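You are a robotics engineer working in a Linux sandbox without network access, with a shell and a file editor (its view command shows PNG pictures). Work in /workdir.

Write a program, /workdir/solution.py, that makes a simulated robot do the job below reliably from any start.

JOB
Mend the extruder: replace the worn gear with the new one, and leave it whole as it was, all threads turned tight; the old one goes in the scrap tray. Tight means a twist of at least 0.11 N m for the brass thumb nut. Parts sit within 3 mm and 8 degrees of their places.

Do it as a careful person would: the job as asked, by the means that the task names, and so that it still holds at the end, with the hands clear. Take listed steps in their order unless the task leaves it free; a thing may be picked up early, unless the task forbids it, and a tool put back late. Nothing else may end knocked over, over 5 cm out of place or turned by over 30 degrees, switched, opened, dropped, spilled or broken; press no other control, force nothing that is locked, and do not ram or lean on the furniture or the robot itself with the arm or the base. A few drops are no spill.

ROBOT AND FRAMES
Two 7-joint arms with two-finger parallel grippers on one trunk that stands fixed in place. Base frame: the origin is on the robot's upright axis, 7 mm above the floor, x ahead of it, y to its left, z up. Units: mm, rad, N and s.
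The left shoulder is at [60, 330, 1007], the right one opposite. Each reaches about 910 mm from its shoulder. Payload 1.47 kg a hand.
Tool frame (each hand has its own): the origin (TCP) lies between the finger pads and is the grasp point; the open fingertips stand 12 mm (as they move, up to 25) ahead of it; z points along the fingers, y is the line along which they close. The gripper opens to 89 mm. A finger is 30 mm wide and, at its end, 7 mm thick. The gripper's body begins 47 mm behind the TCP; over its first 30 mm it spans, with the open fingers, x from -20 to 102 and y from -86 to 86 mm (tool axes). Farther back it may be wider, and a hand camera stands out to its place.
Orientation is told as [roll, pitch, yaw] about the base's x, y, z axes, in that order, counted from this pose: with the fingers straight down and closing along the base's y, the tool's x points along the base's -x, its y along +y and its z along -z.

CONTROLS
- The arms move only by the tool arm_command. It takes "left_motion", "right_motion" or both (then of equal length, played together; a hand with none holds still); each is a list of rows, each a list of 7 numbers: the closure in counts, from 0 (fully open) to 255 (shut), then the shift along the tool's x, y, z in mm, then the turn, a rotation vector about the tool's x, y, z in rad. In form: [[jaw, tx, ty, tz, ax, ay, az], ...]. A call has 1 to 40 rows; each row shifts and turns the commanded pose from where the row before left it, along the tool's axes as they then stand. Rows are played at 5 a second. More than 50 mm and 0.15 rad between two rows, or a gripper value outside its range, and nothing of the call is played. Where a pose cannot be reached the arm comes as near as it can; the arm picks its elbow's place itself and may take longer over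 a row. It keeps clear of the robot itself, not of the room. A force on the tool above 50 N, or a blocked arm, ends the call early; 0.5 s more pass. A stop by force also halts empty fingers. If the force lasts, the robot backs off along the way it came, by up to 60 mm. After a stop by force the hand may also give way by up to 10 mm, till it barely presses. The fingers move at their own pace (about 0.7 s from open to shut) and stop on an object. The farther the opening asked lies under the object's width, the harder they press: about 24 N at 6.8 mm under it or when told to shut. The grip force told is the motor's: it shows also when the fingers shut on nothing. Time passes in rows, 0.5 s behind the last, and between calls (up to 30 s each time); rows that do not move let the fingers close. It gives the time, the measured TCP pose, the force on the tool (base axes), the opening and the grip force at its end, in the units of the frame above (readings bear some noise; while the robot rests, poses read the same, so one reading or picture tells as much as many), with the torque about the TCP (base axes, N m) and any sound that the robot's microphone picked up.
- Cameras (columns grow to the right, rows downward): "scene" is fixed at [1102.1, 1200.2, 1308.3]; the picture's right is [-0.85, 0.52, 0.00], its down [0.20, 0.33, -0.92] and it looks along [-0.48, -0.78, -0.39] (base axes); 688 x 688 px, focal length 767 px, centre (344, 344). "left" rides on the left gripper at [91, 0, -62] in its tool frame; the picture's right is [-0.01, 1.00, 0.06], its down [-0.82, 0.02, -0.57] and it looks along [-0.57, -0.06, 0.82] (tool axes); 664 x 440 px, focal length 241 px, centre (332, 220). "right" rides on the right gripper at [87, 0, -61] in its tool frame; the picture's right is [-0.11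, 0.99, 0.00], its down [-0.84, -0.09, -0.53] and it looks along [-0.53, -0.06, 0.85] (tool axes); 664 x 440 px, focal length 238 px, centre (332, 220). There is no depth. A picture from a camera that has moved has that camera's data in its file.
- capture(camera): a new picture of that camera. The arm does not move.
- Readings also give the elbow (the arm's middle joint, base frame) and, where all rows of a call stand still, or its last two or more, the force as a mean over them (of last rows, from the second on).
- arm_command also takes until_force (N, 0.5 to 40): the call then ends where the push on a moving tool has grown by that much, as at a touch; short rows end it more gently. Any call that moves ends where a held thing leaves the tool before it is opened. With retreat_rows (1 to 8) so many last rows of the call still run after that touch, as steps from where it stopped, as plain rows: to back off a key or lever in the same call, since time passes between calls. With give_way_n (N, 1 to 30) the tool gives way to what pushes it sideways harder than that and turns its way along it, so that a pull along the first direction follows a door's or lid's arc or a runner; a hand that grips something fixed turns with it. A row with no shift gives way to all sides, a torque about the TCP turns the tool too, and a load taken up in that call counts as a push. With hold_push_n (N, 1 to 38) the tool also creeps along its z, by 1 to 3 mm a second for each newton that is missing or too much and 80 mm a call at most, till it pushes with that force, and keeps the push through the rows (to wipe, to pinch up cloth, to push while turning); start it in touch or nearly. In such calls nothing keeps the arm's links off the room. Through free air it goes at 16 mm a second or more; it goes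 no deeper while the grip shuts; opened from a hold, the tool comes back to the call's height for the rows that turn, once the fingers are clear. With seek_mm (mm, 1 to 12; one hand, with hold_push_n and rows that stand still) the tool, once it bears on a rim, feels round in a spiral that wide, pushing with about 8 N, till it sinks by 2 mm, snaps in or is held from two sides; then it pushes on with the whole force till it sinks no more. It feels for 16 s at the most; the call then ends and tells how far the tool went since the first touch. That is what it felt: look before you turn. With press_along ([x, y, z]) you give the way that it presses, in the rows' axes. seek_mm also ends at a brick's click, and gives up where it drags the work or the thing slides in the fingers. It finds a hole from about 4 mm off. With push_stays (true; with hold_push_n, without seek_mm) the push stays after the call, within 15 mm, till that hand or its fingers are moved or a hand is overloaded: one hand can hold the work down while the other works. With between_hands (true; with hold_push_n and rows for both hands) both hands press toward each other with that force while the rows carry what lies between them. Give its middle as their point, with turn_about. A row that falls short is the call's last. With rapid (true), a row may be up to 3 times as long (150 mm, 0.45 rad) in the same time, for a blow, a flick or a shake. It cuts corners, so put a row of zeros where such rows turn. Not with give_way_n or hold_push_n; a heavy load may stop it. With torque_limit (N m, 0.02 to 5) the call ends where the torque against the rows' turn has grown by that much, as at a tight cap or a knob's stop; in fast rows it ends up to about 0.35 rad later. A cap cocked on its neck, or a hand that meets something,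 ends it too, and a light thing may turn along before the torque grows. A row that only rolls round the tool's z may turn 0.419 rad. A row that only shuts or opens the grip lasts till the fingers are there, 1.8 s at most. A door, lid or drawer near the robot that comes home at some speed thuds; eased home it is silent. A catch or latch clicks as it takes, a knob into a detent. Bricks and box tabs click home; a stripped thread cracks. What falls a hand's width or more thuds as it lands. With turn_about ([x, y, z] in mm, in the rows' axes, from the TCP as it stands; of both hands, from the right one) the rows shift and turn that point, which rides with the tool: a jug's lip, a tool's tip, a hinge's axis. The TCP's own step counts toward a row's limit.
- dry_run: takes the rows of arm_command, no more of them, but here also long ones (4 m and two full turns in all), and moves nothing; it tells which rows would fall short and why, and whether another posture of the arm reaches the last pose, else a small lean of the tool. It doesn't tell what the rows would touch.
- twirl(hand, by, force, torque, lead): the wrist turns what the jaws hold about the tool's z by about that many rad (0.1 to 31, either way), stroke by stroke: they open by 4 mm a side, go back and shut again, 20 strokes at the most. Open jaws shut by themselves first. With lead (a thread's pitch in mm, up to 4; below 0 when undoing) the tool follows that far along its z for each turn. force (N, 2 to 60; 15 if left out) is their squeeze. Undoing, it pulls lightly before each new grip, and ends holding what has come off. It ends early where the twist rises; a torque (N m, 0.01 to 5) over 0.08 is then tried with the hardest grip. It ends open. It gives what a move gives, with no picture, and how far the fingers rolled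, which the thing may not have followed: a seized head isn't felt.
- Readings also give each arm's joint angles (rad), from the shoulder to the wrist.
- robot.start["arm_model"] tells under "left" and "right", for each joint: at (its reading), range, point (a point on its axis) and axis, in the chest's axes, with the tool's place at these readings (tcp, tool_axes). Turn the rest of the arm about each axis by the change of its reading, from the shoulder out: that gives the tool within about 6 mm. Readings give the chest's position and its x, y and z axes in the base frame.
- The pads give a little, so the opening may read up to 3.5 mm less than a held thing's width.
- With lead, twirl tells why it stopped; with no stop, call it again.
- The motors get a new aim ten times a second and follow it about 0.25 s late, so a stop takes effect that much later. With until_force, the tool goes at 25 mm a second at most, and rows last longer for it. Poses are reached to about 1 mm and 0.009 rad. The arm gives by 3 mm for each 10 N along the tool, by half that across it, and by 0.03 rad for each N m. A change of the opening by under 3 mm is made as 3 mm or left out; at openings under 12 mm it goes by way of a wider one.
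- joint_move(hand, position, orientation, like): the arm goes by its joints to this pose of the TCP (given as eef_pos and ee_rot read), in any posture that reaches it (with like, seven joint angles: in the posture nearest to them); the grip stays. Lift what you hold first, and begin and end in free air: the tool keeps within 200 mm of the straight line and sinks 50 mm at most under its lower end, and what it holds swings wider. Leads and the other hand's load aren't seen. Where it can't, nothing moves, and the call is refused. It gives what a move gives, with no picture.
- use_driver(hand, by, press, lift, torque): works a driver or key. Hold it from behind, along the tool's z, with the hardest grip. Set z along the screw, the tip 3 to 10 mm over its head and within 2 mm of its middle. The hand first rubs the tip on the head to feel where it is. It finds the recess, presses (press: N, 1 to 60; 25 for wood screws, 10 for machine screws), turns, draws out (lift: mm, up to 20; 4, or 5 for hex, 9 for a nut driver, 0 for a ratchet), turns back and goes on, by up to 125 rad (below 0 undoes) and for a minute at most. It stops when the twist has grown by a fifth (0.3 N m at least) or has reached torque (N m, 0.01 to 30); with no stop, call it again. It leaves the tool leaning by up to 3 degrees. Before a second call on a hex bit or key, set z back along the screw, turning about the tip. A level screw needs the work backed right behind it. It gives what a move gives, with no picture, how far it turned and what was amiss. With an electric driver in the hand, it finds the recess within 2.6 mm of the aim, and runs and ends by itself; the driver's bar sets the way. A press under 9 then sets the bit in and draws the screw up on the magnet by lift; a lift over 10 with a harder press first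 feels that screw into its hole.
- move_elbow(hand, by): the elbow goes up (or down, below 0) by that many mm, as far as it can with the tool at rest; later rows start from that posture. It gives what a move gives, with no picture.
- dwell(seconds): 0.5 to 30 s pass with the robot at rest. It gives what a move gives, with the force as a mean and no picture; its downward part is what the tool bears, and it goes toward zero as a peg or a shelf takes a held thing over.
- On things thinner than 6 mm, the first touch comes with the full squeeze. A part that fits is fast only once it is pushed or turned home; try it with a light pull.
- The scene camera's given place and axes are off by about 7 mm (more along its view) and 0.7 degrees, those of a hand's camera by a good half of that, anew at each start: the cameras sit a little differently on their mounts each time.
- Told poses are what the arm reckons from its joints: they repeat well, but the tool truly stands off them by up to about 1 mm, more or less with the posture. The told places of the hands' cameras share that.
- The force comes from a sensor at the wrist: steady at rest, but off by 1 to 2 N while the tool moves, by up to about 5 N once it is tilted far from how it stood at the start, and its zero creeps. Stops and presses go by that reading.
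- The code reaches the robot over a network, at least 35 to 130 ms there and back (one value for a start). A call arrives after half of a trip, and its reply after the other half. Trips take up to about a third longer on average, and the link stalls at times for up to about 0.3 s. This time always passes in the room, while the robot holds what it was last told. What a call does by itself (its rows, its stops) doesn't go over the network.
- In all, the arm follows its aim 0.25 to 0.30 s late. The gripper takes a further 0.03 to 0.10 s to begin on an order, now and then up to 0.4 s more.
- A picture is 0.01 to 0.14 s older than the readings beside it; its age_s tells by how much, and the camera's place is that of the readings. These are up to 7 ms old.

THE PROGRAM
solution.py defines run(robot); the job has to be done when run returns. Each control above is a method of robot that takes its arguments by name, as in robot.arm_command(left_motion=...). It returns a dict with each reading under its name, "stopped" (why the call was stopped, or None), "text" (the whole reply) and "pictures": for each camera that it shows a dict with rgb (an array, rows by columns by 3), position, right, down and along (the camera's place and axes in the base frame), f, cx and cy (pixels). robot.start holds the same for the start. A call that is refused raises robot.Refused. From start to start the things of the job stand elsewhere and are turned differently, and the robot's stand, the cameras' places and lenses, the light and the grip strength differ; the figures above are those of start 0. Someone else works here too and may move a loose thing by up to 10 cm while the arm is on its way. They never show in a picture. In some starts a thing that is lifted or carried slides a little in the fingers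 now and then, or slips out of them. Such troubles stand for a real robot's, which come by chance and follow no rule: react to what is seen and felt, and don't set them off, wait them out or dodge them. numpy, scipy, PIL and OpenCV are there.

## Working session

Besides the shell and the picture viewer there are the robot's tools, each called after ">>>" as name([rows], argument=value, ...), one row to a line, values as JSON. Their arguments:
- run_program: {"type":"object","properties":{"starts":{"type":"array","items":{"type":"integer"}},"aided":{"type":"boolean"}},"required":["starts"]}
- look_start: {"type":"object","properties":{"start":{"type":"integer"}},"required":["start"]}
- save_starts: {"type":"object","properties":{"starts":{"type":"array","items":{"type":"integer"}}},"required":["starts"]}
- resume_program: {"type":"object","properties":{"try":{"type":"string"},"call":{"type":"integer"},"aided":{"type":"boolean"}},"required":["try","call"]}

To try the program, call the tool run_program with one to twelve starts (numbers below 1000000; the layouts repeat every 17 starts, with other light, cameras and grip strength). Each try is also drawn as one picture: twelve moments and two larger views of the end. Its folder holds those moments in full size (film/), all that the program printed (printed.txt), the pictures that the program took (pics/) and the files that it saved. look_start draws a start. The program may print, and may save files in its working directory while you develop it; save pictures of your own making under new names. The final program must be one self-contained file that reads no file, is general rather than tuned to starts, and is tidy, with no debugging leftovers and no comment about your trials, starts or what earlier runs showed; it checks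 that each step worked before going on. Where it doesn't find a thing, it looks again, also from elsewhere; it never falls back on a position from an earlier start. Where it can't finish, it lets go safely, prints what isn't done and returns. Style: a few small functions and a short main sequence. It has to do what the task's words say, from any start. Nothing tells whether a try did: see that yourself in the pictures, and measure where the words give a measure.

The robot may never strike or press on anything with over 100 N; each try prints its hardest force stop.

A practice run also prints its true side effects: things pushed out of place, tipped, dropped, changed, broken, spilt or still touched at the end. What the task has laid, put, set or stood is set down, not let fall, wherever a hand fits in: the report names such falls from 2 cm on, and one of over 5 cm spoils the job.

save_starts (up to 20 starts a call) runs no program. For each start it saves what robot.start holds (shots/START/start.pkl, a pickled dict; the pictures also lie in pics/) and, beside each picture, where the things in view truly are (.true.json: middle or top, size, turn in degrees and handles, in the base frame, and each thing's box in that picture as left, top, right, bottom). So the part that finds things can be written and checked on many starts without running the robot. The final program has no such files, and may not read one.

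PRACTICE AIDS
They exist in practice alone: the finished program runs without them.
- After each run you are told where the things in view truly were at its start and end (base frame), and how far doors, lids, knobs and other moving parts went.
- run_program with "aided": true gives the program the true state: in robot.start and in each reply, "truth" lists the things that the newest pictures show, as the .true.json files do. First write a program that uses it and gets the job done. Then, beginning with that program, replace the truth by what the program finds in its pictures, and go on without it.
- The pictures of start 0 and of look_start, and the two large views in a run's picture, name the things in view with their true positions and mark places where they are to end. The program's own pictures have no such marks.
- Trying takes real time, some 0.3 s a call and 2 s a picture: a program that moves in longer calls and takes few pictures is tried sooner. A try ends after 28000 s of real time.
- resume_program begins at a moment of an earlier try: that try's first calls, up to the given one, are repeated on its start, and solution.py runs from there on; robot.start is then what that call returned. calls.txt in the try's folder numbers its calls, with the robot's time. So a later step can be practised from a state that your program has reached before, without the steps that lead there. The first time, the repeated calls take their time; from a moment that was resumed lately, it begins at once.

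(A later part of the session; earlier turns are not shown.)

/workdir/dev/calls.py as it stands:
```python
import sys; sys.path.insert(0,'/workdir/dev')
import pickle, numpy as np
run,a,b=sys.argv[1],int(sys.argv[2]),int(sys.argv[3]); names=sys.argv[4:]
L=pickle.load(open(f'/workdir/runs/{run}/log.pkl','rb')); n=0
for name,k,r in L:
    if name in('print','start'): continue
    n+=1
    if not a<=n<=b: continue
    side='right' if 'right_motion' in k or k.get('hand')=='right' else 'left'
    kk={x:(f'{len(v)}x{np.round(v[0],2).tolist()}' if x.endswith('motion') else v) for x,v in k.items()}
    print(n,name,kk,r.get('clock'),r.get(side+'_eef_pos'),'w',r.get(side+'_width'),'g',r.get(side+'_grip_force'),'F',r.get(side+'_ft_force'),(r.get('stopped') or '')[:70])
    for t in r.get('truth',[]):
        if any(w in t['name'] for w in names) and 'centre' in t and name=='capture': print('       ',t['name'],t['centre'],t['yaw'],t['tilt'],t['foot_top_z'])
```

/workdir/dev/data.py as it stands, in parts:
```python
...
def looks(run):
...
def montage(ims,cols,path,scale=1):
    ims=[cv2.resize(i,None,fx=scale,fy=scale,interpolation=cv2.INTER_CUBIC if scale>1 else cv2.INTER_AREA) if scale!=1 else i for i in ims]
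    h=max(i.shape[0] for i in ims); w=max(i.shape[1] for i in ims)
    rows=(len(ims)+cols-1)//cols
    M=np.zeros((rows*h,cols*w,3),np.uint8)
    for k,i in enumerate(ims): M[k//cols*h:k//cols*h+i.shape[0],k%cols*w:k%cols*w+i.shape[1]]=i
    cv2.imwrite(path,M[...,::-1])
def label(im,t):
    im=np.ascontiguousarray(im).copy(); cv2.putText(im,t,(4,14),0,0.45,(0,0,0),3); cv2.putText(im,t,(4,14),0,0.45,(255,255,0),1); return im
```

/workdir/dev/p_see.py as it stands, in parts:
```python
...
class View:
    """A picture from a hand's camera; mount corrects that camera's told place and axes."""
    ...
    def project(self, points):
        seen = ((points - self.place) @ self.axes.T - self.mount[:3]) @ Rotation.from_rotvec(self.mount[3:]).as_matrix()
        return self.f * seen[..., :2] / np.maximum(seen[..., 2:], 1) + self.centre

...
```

```bash
cd /workdir; awk -F'[][]' '$2>=140 && $2<=205' runs/024_start100/trace.txt | grep "best_grip\|find th" | cut -c1-130 | uniq -w 20; python3 dev/calls.py 024_start111 204 210 | cut -c1-230;  python3 dev/calls.py 024_start111 239 244 | cut -c1-230; python3 dev/calls.py 024_start243 96 101 | cut -c1-230; python3 - <<'E'
import sys; sys.path.insert(0,'/workdir/dev')
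from lib import *
ims=[]
for run,ns,xy in(('024_start100',range(145,216),[722,386,870]),):
    st,K=looks(run)
    for k in K:
        if k['n'] in ns and k['side']=='left':
            v=View(k['pic'],np.zeros(6)); c=v.project(np.array(xy)); h=30
            ims.append(label(cv2.resize(cv2.getRectSubPix(k['pic']['rgb'],(2*h,2*h),(float(c[0]),float(c[1]))),(260,260),interpolation=cv2.INTER_CUBIC),f"{run[9:]} {k['n']}"))
montage(ims,6,'out/a.png')
E
```

```text
[144] < best_grip:left:thumb nut 3.14 0
[147]    find thumb nut True [722.  384.5] w 16.2 m 0.56 err [-0.  -1.5] dz 2.3 yaw 0.0 tilt 90
[147] < best_grip:left:thumb nut 2.87 0
[153]    find thumb nut True [721.3 385.1] w 16.2 m 0.67 err [-0.7 -0.9] dz 2.3 yaw 0.0 tilt 90
[156] < best_grip:left:thumb nut -3.45 -9
[159]    find thumb nut True [721.7 383.9] w 16.2 m 0.54 err [-0.3 -2.1] dz 2.3 yaw 0.0 tilt 90
[159] < best_grip:left:thumb nut -3.45 -9
[165]    find thumb nut True [721.  384.9] w 16.2 m 0.75 err [-1.  -1.1] dz 2.3 yaw 0.0 tilt 90
[167] < best_grip:left:thumb nut -1.92 9
[170]    find thumb nut True [723.  386.7] w 16.2 m 0.41 err [1.  0.7] dz 2.3 yaw 0.0 tilt 90
[173]    find thumb nut True [723.2 386. ] w 16.2 m 0.60 err [1.2 0. ] dz 2.3 yaw 0.0 tilt 90
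[173] < best_grip:left:thumb nut -1.92 9
[179]    find thumb nut True [720.3 386.3] w 16.2 m 0.51 err [-1.7  0.3] dz 2.3 yaw 0.0 tilt 90
[182] < best_grip:left:thumb nut -3.54 -9
[185]    find thumb nut True [722.  386.2] w 16.2 m 0.49 err [-0.   0.2] dz 2.3 yaw 0.0 tilt 90
[185] < best_grip:left:thumb nut -3.54 -9
[191]    find thumb nut True [721.3 384.6] w 16.2 m 0.78 err [-0.7 -1.4] dz 2.3 yaw 0.0 tilt 90
[194] < best_grip:left:thumb nut -1.98 9
[197]    find thumb nut True [723.1 384.8] w 16.2 m 0.52 err [ 1.1 -1.2] dz 2.3 yaw 0.0 tilt 90
[197] < best_grip:left:thumb nut -1.98 9
[203]    find thumb nut True [721.1 387.4] w 16.2 m 0.49 err [-0.9  1.4] dz 2.3 yaw 0.0 tilt 90
204 twirl {'hand': 'left', 'by': -31, 'lead': -0.7, 'torque': 0.6, 'force': 20} 548.9 [580.9, 184.8, 983.8] w 25.9 g 0.1 F [0.0, -0.1, -0.5] 
205 twirl {'hand': 'left', 'by': -31, 'lead': -0.7, 'torque': 0.6, 'force': 20} 619.8 [580.9, 184.8, 985.9] w 25.9 g 0.0 F [0.2, -0.3, -0.6] 
206 twirl {'hand': 'left', 'by': -31, 'lead': -0.7, 'torque': 0.6, 'force': 20} 636.3 [581.3, 184.6, 991.4] w 16.8 g 28.1 F [0.0, -0.1, -0.6] it has come off its thread and is still held
207 arm_command {'left_motion': '1x[255.0, -0.01, -0.02, -2.89, -0.01, 0.01, 0.0]', 'until_force': 10} 637.1 [580.8, 184.5, 994.4] w 16.3 g 2.5 F [-0.3, -0.3, 0.3] 
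208 arm_command {'left_motion': '1x[178.0, 0.0, 0.0, 0.0, 0.0, 0.0, 0.0]'} 638.2 [581.0, 184.5, 993.8] w 26.8 g 0.1 F [0.1, -0.2, -0.2] 
209 arm_command {'left_motion': '1x[178.0, 0.01, -0.0, -18.43, -0.0, -0.0, -0.0]'} 639.1 [581.3, 184.5, 1012.4] w 26.8 g 0.0 F [-0.1, -0.2, -0.3] 
210 arm_command {'left_motion': '1x[55.0, 0.0, 0.0, 0.0, 0.0, 0.0, 0.0]'} 640.4 [581.4, 184.5, 1012.7] w 69.6 g 0.0 F [0.1, -0.1, -0.4] 
239 arm_command {'left_motion': '6x[255.0, 0.0, 0.03, -4.03, 0.01, -0.0, 0.0]', 'until_force': 10} 724.0 [591.1, 209.9, 991.4] w 49.9 g 27.5 F [0.4, -0.2, -0.4] 
240 arm_command {'left_motion': '1x[255.0, 0.02, -0.07, -21.08, -0.0, -0.0, -0.0]'} 724.9 [590.3, 210.3, 1011.5] w 49.9 g 27.5 F [0.1, -0.4, -0.4] 
241 arm_command {'left_motion': '12x[255.0, -11.97, 1.07, -0.04, -0.0, -0.0, -0.12]'} 728.0 [528.1, 339.4, 1012.8] w 49.9 g 27.4 F [0.3, -0.2, -0.5] 
242 arm_command {'left_motion': '32x[255.0, -0.01, 0.0, 4.44, -0.0, -0.0, -0.0]', 'until_force': 3} 733.6 [527.8, 339.9, 900.0] w 22.1 g 2.8 F [0.2, -0.1, -0.3] stopped in row 26 (left hand): the held thing left the tool; the comm
243 arm_command {'left_motion': '1x[162.0, 0.0, 0.0, 0.0, 0.0, 0.0, 0.0]'} 734.9 [527.9, 340.0, 900.0] w 31.9 g 0.1 F [0.3, 0.0, -0.1] 
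244 arm_command {'left_motion': '4x[162.0, -0.06, -0.06, -28.13, -0.0, 0.0, 0.0]'} 736.4 [527.5, 339.9, 1011.8] w 31.9 g 0.1 F [0.4, -0.3, -0.6] 
96 arm_command {'left_motion': '1x[176.0, -0.28, 0.25, 6.0, 0.0, 0.0, 0.0]'} 270.2 [577.4, 283.8, 925.9] w 27.2 g 0.0 F [0.0, 0.8, 0.0] 
97 arm_command {'left_motion': '1x[176.0, 0.23, -0.32, -0.11, -0.0, 0.0, -0.0]'} 271.0 [578.2, 284.7, 926.1] w 27.2 g 0.2 F [0.2, 0.6, 0.2] 
98 arm_command {'left_motion': '8x[176.0, 0.01, -0.0, 4.34, 0.0, 0.0, -0.0]', 'until_force': 3} 273.2 [578.2, 284.3, 892.0] w 27.2 g 0.1 F [0.3, 0.6, 0.1] 
99 arm_command {'left_motion': '1x[255.0, 0.0, 0.0, 0.0, 0.0, 0.0, 0.0]'} 274.5 [578.0, 284.3, 891.7] w 15.5 g 25.3 F [0.2, 0.7, 0.0] 
100 arm_command {'left_motion': '4x[255.0, 0.21, 0.06, -30.57, 0.0, -0.01, 0.0]'} 275.9 [577.9, 284.8, 1013.7] w 0.0 g 18.3 F [0.1, 0.4, -0.3] stopped in row 4 (left hand): the held thing left the tool; the comman
```

View /workdir/out/a.png

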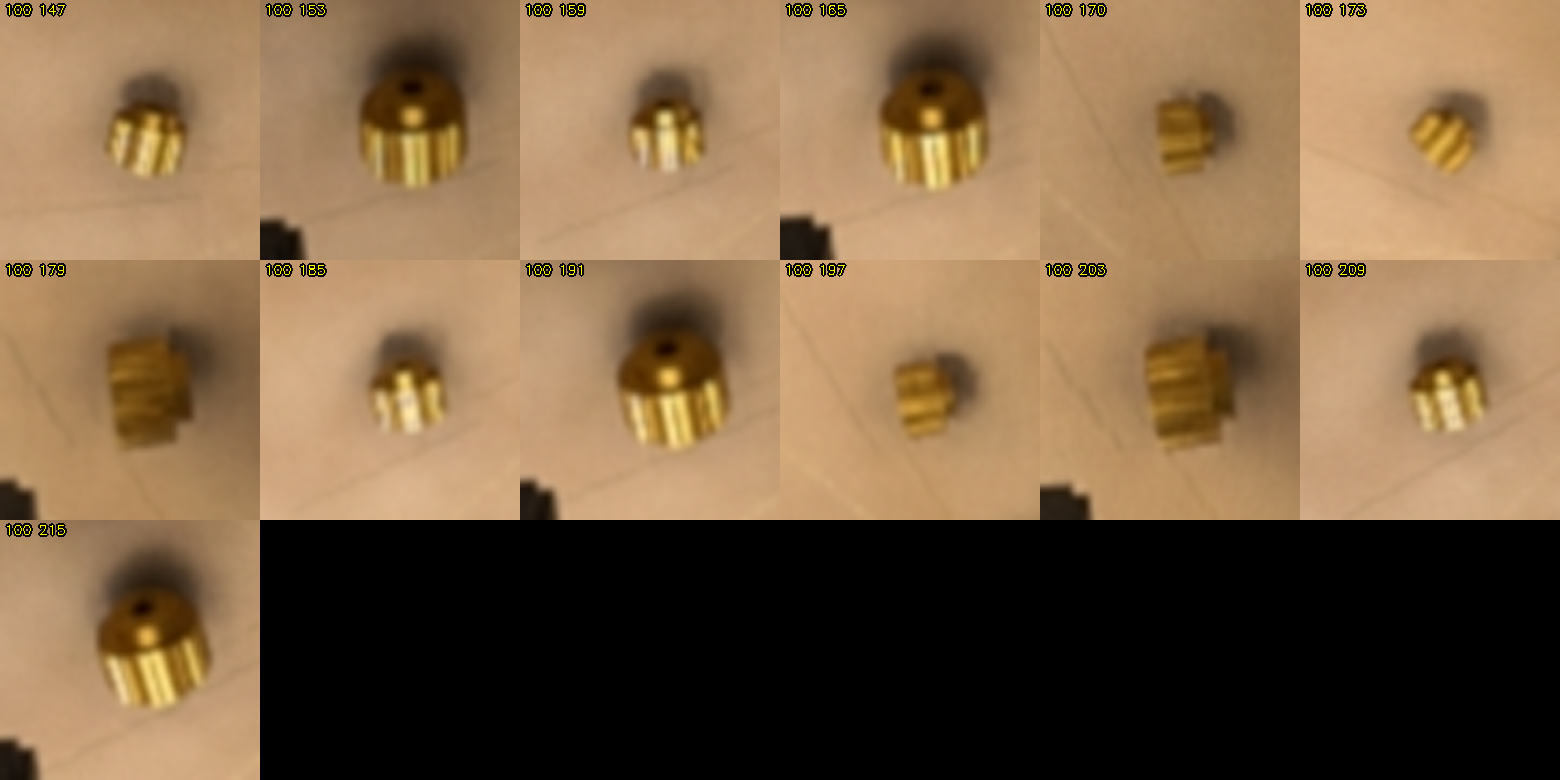

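```bash
cd /workdir && wc -l dev/p_*.py && cat dev/p_hand.py
```

```text
  338 dev/p_aided.py
   38 dev/p_exp1.py
   14 dev/p_exp2.py
  180 dev/p_hand.py
  617 dev/p_job.py
   75 dev/p_log.py
  216 dev/p_see.py
 1478 total
"""Swap the extruder's worn gear for the new one.

The thumb nuts, fan, cooler and cover are laid on bare bench, the worn gear goes in the scrap tray,
and the stack is built up again on the new gear. Things are found in the hand cameras' pictures.
"""

from dataclasses import dataclass, field, replace

import cv2
import numpy as np
from scipy import ndimage, stats
from scipy.optimize import least_squares
from scipy.spatial.transform import Rotation

PI = np.pi
UP = np.array([0.0, 0.0, 1.0])


class Failed(Exception):
    """The job cannot go on."""


    """A step went amiss and is worth another go."""


def turned(yaw):
    return Rotation.from_euler("z", yaw).as_matrix()


def heading(yaw):
    return np.stack([np.cos(yaw), np.sin(yaw)], -1)


def wrap(angle, period=2 * PI):
    return (angle + period / 2) % period - period / 2


def gap(a, b):
    return np.linalg.norm(np.asarray(a)[..., :2] - np.asarray(b)[..., :2], axis=-1)


# ---------------------------------------------------------------- hands

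FINGERS_DOWN = np.diag([-1.0, 1.0, -1.0])
ARM, WRIST_OUT, WRIST_UP = 640.0, 76.0, 246.5
WRIST_LIMIT = PI - 0.4
# Wrist rolls that put the hand's camera toward the shoulder, to the right, and away from the shoulder.
INWARD, RIGHTWARD, OUTWARD = -WRIST_LIMIT, PI / 2 - WRIST_LIMIT, PI - WRIST_LIMIT
STILL = [[0] * 6]


def tip_length(width):
    """How far the fingertips stand ahead of the TCP at this opening."""
    return np.interp(width, [0, 15, 37, 54, 72, 89], [25, 26, 25.2, 23, 18.8, 12.7])


class Hand:
    """One arm, worked with the fingers down; lean tilts them toward the side of the hand's camera."""

    def __init__(self, robot, side):
        self.robot, self.side, self.last = robot, side, robot.start
        self.shoulder = np.add(robot.start["chest position"], robot.start["arm_model"][side]["point"][0])
        self.jaw, self.holding, self.mount = 0, None, np.zeros(6)
        self.aim, self.aim_axes, self.lean = self.pos, self.axes, 0.0

    def read(self, name):
        return np.array(self.last[f"{self.side}_{name}"])

    @property
    def pos(self):
        return self.read("eef_pos")

    @property
    def axes(self):
        return Rotation.from_euler("xyz", self.read("ee_rot")).as_matrix() @ FINGERS_DOWN

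    @property
    def yaw(self):
        return self.read("ee_rot")[2]

    def bearing(self, xy):
        xy = np.asarray(xy)
        return np.arctan2(xy[..., 1] - self.shoulder[1], xy[..., 0] - self.shoulder[0])

    def spare(self, xy, z):
        """How much farther out than xy the TCP could go at height z."""
        return np.sqrt(ARM**2 - (z + WRIST_UP - self.shoulder[2]) ** 2) + WRIST_OUT - gap(xy, self.shoulder)

    def within_reach(self, xy, z):
        return np.append(xy[:2] + min(0.0, self.spare(xy, z)) * heading(self.bearing(xy)), z)

    def wrist(self, xy, yaw):
        """The wrist's roll from the middle of its range for this yaw at this place."""
        return wrap(yaw - self.bearing(xy) + PI)

    def facing(self, xy, wrist):
        return self.bearing(xy) + wrist - PI

    def note(self, reply, free=False):
        """Take a reply in, keep track of the commanded pose and of what is held, and return why it stopped."""
        self.last = reply
        short = any("out of reach" in key for key in reply)
        share = 0.5 if free and not short and not reply["stopped"] else 1.0
        off = Rotation.from_matrix(self.axes @ self.aim_axes.T).as_rotvec()
        self.aim = self.aim + share * (self.pos - self.aim)
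        self.aim_axes = Rotation.from_rotvec(share * off).as_matrix() @ self.aim_axes
        if self.holding:
            self.holding.xy, self.holding.yaw = self.pos[:2], self.yaw + self.holding.twist
            if self.read("width") < self.holding.width - 6 or self.read("grip_force") < 3:
                name, self.holding = self.holding.name, None
                raise Again(f"the {name} slipped out of the fingers")
        if short:
            raise Again(f"the {self.side} arm fell short")
        return reply["stopped"]

    def play(self, rows, free=False, **how):
        rows = [[self.jaw, *map(float, row)] for row in rows]
        return self.note(self.robot.arm_command(**{self.side + "_motion": rows}, **how), free)

    def move(self, pos, yaw=None, lean=None, step=35, **how):
        """Go straight to pos, rolling the way the wrist allows; returns why it stopped, if it did."""
        pos, start, lean = np.array(pos, float), self.aim, self.lean if lean is None else lean
        now, turn = np.arctan2(-self.aim_axes[0, 1], self.aim_axes[1, 1]), 0.0
        if yaw is not None:
            roll = self.read("joint angles")[6] * (1 if self.side == "left" else -1)
            roll += wrap(self.wrist(start, now) - roll)
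            turn = self.wrist(pos, yaw) - roll + self.bearing(pos) - self.bearing(start)
        angles, change, self.lean = np.array([self.lean, now]), np.array([lean - self.lean, turn]), lean
        count = int(max(np.linalg.norm(pos - start) / step, np.linalg.norm(change) / 0.13)) + 1
        for first in range(0, count, 40):
            rows = []
            for done in np.arange(first + 1, min(first + 40, count) + 1) / count:
                to = start + done * (pos - start)
                axes = Rotation.from_euler("yz", angles + done * change).as_matrix() @ FINGERS_DOWN
                roll = Rotation.from_matrix(self.aim_axes.T @ axes).as_rotvec()
                rows.append([*(self.aim_axes.T @ (to - self.aim)), *roll])
                self.aim, self.aim_axes = to, axes
            if self.play(rows, free=True, **how):
                return self.last["stopped"]
        return None

    def go(self, pos, yaw=None, lean=None, exact=False):
        """Move through free air."""
        for _ in range(3 if exact else 1):
            if self.move(pos, yaw, lean):
                raise Again(f"the {self.side} hand was stopped on its way")
            if gap(self.pos, pos) < 0.6 and (yaw is None or abs(wrap(self.yaw - yaw)) < 0.006):
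                return

    def feel(self, z, force=4.0):
        """Go straight up or down to z; True if something was met first."""
        return bool(self.move([*self.aim[:2], z], step=4.5, until_force=force))

    def lower(self, z):
        if self.feel(z, 6):
            raise Again(f"the {self.side} hand met something on its way down")

    def open(self, width):
        self.holding = None
        self.jaw = int(np.clip((89.8 - width) / 0.355, 0, 255))
        self.play(STILL, free=True)

    def shut(self):
        self.jaw = 255
        self.play(STILL)
        return self.read("width")

    def twirl(self, **how):
        stop = self.note(self.robot.twirl(hand=self.side, **how))
        self.jaw = 255 if self.read("grip_force") > 3 else int((89.8 - self.read("width")) / 0.355)
        return stop or ""

    def look(self):
        """A view from the hand at rest, blanked out from the row where a held part begins."""
        self.note(self.robot.dwell(seconds=0.5), free=True)
        view = View(self.robot.capture(camera=self.side)["pictures"][self.side], self.mount)
        if self.holding:
            view.rgb[int(view.project(self.pos + self.axes @ [self.holding.width / 2 + 4, 0, 34])[1]) :] = 0
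        return view
```

```bash
cd /workdir && cat dev/p_see.py
```

```text
# ---------------------------------------------------------------- seeing

# Bounds of a pixel's tone: log of red over green, of green over blue and of brightness, less the bench's own.
COLOURS = {
    "wood": [((-0.08, -0.11, -1.1), (0.08, 0.13, 0.4))],
    "grey": [((-0.36, -0.6, -9), (0.0, -0.1, 9)), ((-0.3, -0.6, -9), (-0.08, -0.04, 9))],
    "white": [((-0.36, -0.6, -0.25), (0.0, -0.08, 9))],
    "orange": [((0.23, -0.03, -9), (0.7, 2, 9))],
    "red": [((0.42, -1, -9), (2, 0.14, 9)), ((0.56, -1, -9), (2, 0.45, 9))],
    "green": [((-2, -0.22, -9), (-0.3, 0.35, 9)), ((-2, -0.22, -9), (-0.5, 0.6, 9))],
    "brass": [((-0.5, 0.4, -9), (0.26, 2, 9)), ((-0.25, 0.17, -9), (0.26, 2, 9)), ((-0.3, -0.2, 0.2), (-0.06, 2, 9))],
    "rusty": [((-0.25, -0.6, -9), (0.25, -0.05, -0.4)), ((0.1, -0.3, -9), (0.45, 0.3, -0.55))],
}
COLOURS["grey or orange"] = COLOURS["grey"] + COLOURS["orange"]
UPRIGHT, LYING, INVERTED = "upright", "on its side", "on its head"
RIM_POINTS = 96
MOUNT_SPREAD = [4, 4, 4, 0.007, 0.007, 0.007]


class View:
    """A picture from a hand's camera; mount corrects that camera's told place and axes."""

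    def __init__(self, picture, mount):
        self.f, self.centre = picture["f"], np.array([picture["cx"], picture["cy"]]) - 0.5
        self.place, self.mount = np.array(picture["position"]), mount
        self.axes = np.array([picture[key] for key in ("right", "down", "along")])
        self.rgb = cv2.GaussianBlur(picture["rgb"].astype(np.float32), (0, 0), 0.8)
        log = np.log(self.rgb + 15)
        tone = np.dstack([log[..., 0] - log[..., 1], log[..., 1] - log[..., 2], log.mean(2)])
        some = tone[: len(tone) * 2 // 3 : 2, ::2].reshape(-1, 3)
        warm = some[some[:, 0] + some[:, 1] > min(0.15, np.median(some[:, 0] + some[:, 1]))]
        wood = np.median(warm[warm[:, 2] >= np.percentile(warm[:, 2], 65)], axis=0)
        self.tone, self.masks = tone - wood + np.float32([0, 0, 0.1]), {}

    def project(self, points):
        seen = ((points - self.place) @ self.axes.T - self.mount[:3]) @ Rotation.from_rotvec(self.mount[3:]).as_matrix()
        return self.f * seen[..., :2] / np.maximum(seen[..., 2:], 1) + self.centre

    def mask(self, colour):
        if colour not in self.masks:
            within = [cv2.inRange(self.tone, *bounds) for bounds in COLOURS[colour]]
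            self.masks[colour] = np.max(within, axis=0) / np.float32(255)
        return self.masks[colour]

    def ignore(self, thing):
        """Wipe a thing off the mask of its colour, so that nothing else is taken for it."""
        top = thing.rim()[0] * [1.2, 1.2, 1]
        outline = self.project(thing.to_base(np.vstack([top, top - UP]))).clip(-9999, 9999)
        cv2.fillConvexPoly(self.mask(thing.colour), cv2.convexHull(outline.round().astype(np.int32)), 0)

    def plan(self, colour, xy, z):
        """For a table of places at height z: how far each shows this colour."""
        return sample(self.mask(colour), self.project(at_height(xy, z)))


def sample(image, pixels):
    return cv2.remap(image, np.clip(pixels, -9, 9999).astype(np.float32), None, cv2.INTER_LINEAR)


def at_height(xy, z):
    return np.dstack([xy, np.full(xy.shape[:2], z)])


def square(half, cell):
    steps = np.arange(-int(half / cell), int(half / cell) + 1) * cell
    return np.stack(np.meshgrid(steps, steps, indexing="ij"), -1)


@dataclass(eq=False)
class Thing:
    """An upright box or cylinder that stands at xy, with its foot at z."""

    name: str
    colour: str
    size: np.ndarray
    round: bool
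    xy: np.ndarray = None
    z: float = 0.0
    yaw: float = 0.0
    collar: float = 0.0  # the height of a narrower piece at its foot

    @property
    def width(self):
        return self.size[0]

    @property
    def top(self):
        return self.z + self.size[2]

    def to_base(self, shares):
        """Points given as shares of its size, in the base frame."""
        return (shares * self.size) @ turned(self.yaw).T + [*self.xy, self.z]

    def to_own(self, xy):
        return (xy - self.xy) @ turned(self.yaw)[:2, :2]

    def outside(self, xy):
        """How far places lie outside its footprint."""
        own = self.to_own(xy)
        return np.linalg.norm(own, axis=-1) - self.width / 2 if self.round else (abs(own) - self.size[:2] / 2).max(-1)

    def rim(self):
        """Points round its top, as shares of its size, and the rim's direction at each."""
        angles = (np.arange(RIM_POINTS) + 0.5) * 2 * PI / RIM_POINTS
        points = np.c_[np.cos(angles), np.sin(angles), 0 * angles]
        if not self.round:
            points /= abs(points).max(1, keepdims=True)
        return points / 2 + UP, np.cross(UP, points if self.round else np.trunc(points))


def search(view, thing, radius, allowed=lambda xy: True, turn=PI / 4):
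    """The likeliest place and turn of a thing near where it was, by its colour and shape; None if it is not there."""
    cell = max(1.0, thing.width / 32)
    grid, patch = thing.xy + square(radius + thing.width, cell), square(0.8 * thing.width + 8, cell)
    seen = view.plan(thing.colour, grid, thing.top - thing.size[2] / 4)
    away = gap(grid, thing.xy)
    handicap = np.where(allowed(grid) & (away <= radius), 0.1 * away / max(radius, 100), 9)
    best, found = 0.5, None
    for yaw in [0] if thing.round else np.arange(-turn, turn, 0.07):
        out = replace(thing, xy=0, yaw=thing.yaw + yaw).outside(patch)
        inner, ring = out < 0, (out > 3) & (out < 7 + thing.width / 15)
        score = cv2.filter2D(seen, -1, inner / inner.sum() - 0.8 * ring / ring.sum()) - handicap
        if score.max() > best:
            best, found = score.max(), replace(thing, xy=grid.reshape(-1, 2)[score.argmax()], yaw=thing.yaw + yaw)
    return found


def edges(view, thing, reach):
    """Those points of a thing's rim that have an edge within reach pixels, their normals, where that edge is,
    and their weights: an edge against the thing's own side counts for less than one against the background."""
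    points, along = thing.rim()
    pixels, ahead, below = (view.project(thing.to_base(points + step)) for step in (0, 0.01 * along, -UP))
    normals = (ahead - pixels)[:, ::-1] * [-1, 1]
    normals /= np.linalg.norm(normals, axis=1, keepdims=True) + 1e-9
    steps = np.arange(-reach - 3, reach + 3.1, 0.25)
    lines = pixels[:, None] + steps[:, None] * normals[:, None]
    rgb, own = np.sqrt(sample(view.rgb, lines)), sample(view.mask(thing.colour), lines) > 0.5
    change = rgb[:, 16:-8] - rgb[:, 8:-16]
    fall = np.minimum(-change, rgb[:, :-24] - rgb[:, 16:-8]).sum(2) / 1.7
    side_shows = ((below - pixels) * normals).sum(1, keepdims=True) > 2
    contrast = np.where(side_shows, -change.sum(2) / 1.7, np.linalg.norm(change, axis=2))
    fitting = np.where(side_shows, fall, contrast * ~own[:, 20:-4]) * own[:, 4:-20]
    good, best = (fitting.max(1) > 0.7) & rgb.any(axis=2).all(axis=1), fitting.argmax(1)[:, None]
    peak = np.maximum(contrast - 0.6 * np.take_along_axis(contrast, best, 1), 0)
    peak = (peak * (abs(np.arange(peak.shape[1]) - best) < 6))[good]
    offsets, weights = peak @ steps[12:-12] / peak.sum(1), np.where(side_shows[:, 0], 0.3, 1)
    return points[good], normals[good], pixels[good] + offsets[:, None] * normals[good], weights[good] / weights.mean()


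def misfit(view, thing, points, normals, pixels, weights):
    return ((view.project(thing.to_base(points)) - pixels) * normals).sum(1), weights


def fit(views, build, guess, spread, reaches=(7, 4, 2, 2)):
    """Adjust numbers till the things that build makes of them lie on their edges in all views."""
    numbers = guess = np.array(guess, float)
    for reach in reaches:
        found = [(view, i, edges(view, thing, reach)) for view in views for i, thing in enumerate(build(numbers))]

        def errors(trial):
            things = build(trial)
            off, weights = np.hstack([misfit(view, things[i], *seen) for view, i, seen in found])
            cost = weights * np.log1p((4 * off / reach) ** 2)
            return np.append(np.sign(off) * np.sqrt(cost), (trial - guess) / spread)

        numbers = least_squares(errors, numbers, x_scale=spread).x
    return build(numbers)


def match(view, thing):
    """The share of a thing's outline that lies on edges of its colour."""
    off, weights = misfit(view, thing, *edges(view, thing, 2))
    return weights[abs(off) < 1.3].sum() / RIM_POINTS


def find(view, thing, radius, allowed=lambda xy: True, stretch=1e-4):
    """Bring a thing's place up to date from a view; False if the view does not show it."""
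    def build(numbers):
        return [replace(thing, xy=numbers[:2], yaw=numbers[2], size=numbers[3] * thing.size)]

    guesses, rough = [[*thing.xy, thing.yaw, 1]], search(view, thing, radius, allowed)
    if rough:
        slant = (rough.xy - view.place[:2]) / (view.place[2] - thing.top) * thing.size[2] / 4
        guesses += [[*rough.xy + step * slant, rough.yaw, 1] for step in (0, -1, 1)]
    fits = [fit([view], build, guess, [20, 20, 1e-4 if thing.round else 0.5, stretch])[0] for guess in guesses]
    best = max(fits, key=lambda one: match(view, one))
    if match(view, best) < 0.4:
        return False
    thing.xy, thing.yaw, thing.size = best.xy, best.yaw, best.size
    return True


def posture(view, thing):
    """How a cylinder rests and the yaw of its axis if it lies, going by where its dark bore shows."""
    middle = thing.to_base(UP / 2)
    toward = np.arctan2(*(view.place - middle)[1::-1])
    radius = thing.width / 2 * view.f / np.linalg.norm(view.place - middle)
    size, light = round(0.56 * radius), np.log(view.rgb[..., 0] + 15)
    ring = cv2.circle(np.zeros((2 * size + 1,) * 2, np.uint8), (size, size), size, 1)
    pixels = view.project(middle) + square(radius, 0.5)
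    dark = sample(cv2.erode(light, ring) - light, pixels)
    if dark.max() < 0.15:
        return LYING, toward + PI / 2
    bores = {(UPRIGHT, thing.yaw): [*thing.xy, thing.top]}
    if thing.collar:
        bores[INVERTED, thing.yaw] = [*thing.xy, thing.top + thing.collar]
    for yaw in toward + np.linspace(-PI / 2, PI / 2, 37):
        bores[LYING, yaw] = [*thing.xy + thing.size[2] / 2 * heading(yaw), thing.z + thing.width / 2]
    return min(bores, key=lambda key: gap(view.project(np.array(bores[key])), pixels.reshape(-1, 2)[dark.argmax()]))


def ground_height(views, places):
    """The height at which two views agree best on where there is bare wood."""
    return max(range(700, 1000, 3), key=lambda z: np.corrcoef([v.plan("wood", places, z).ravel() for v in views])[0, 1])
```

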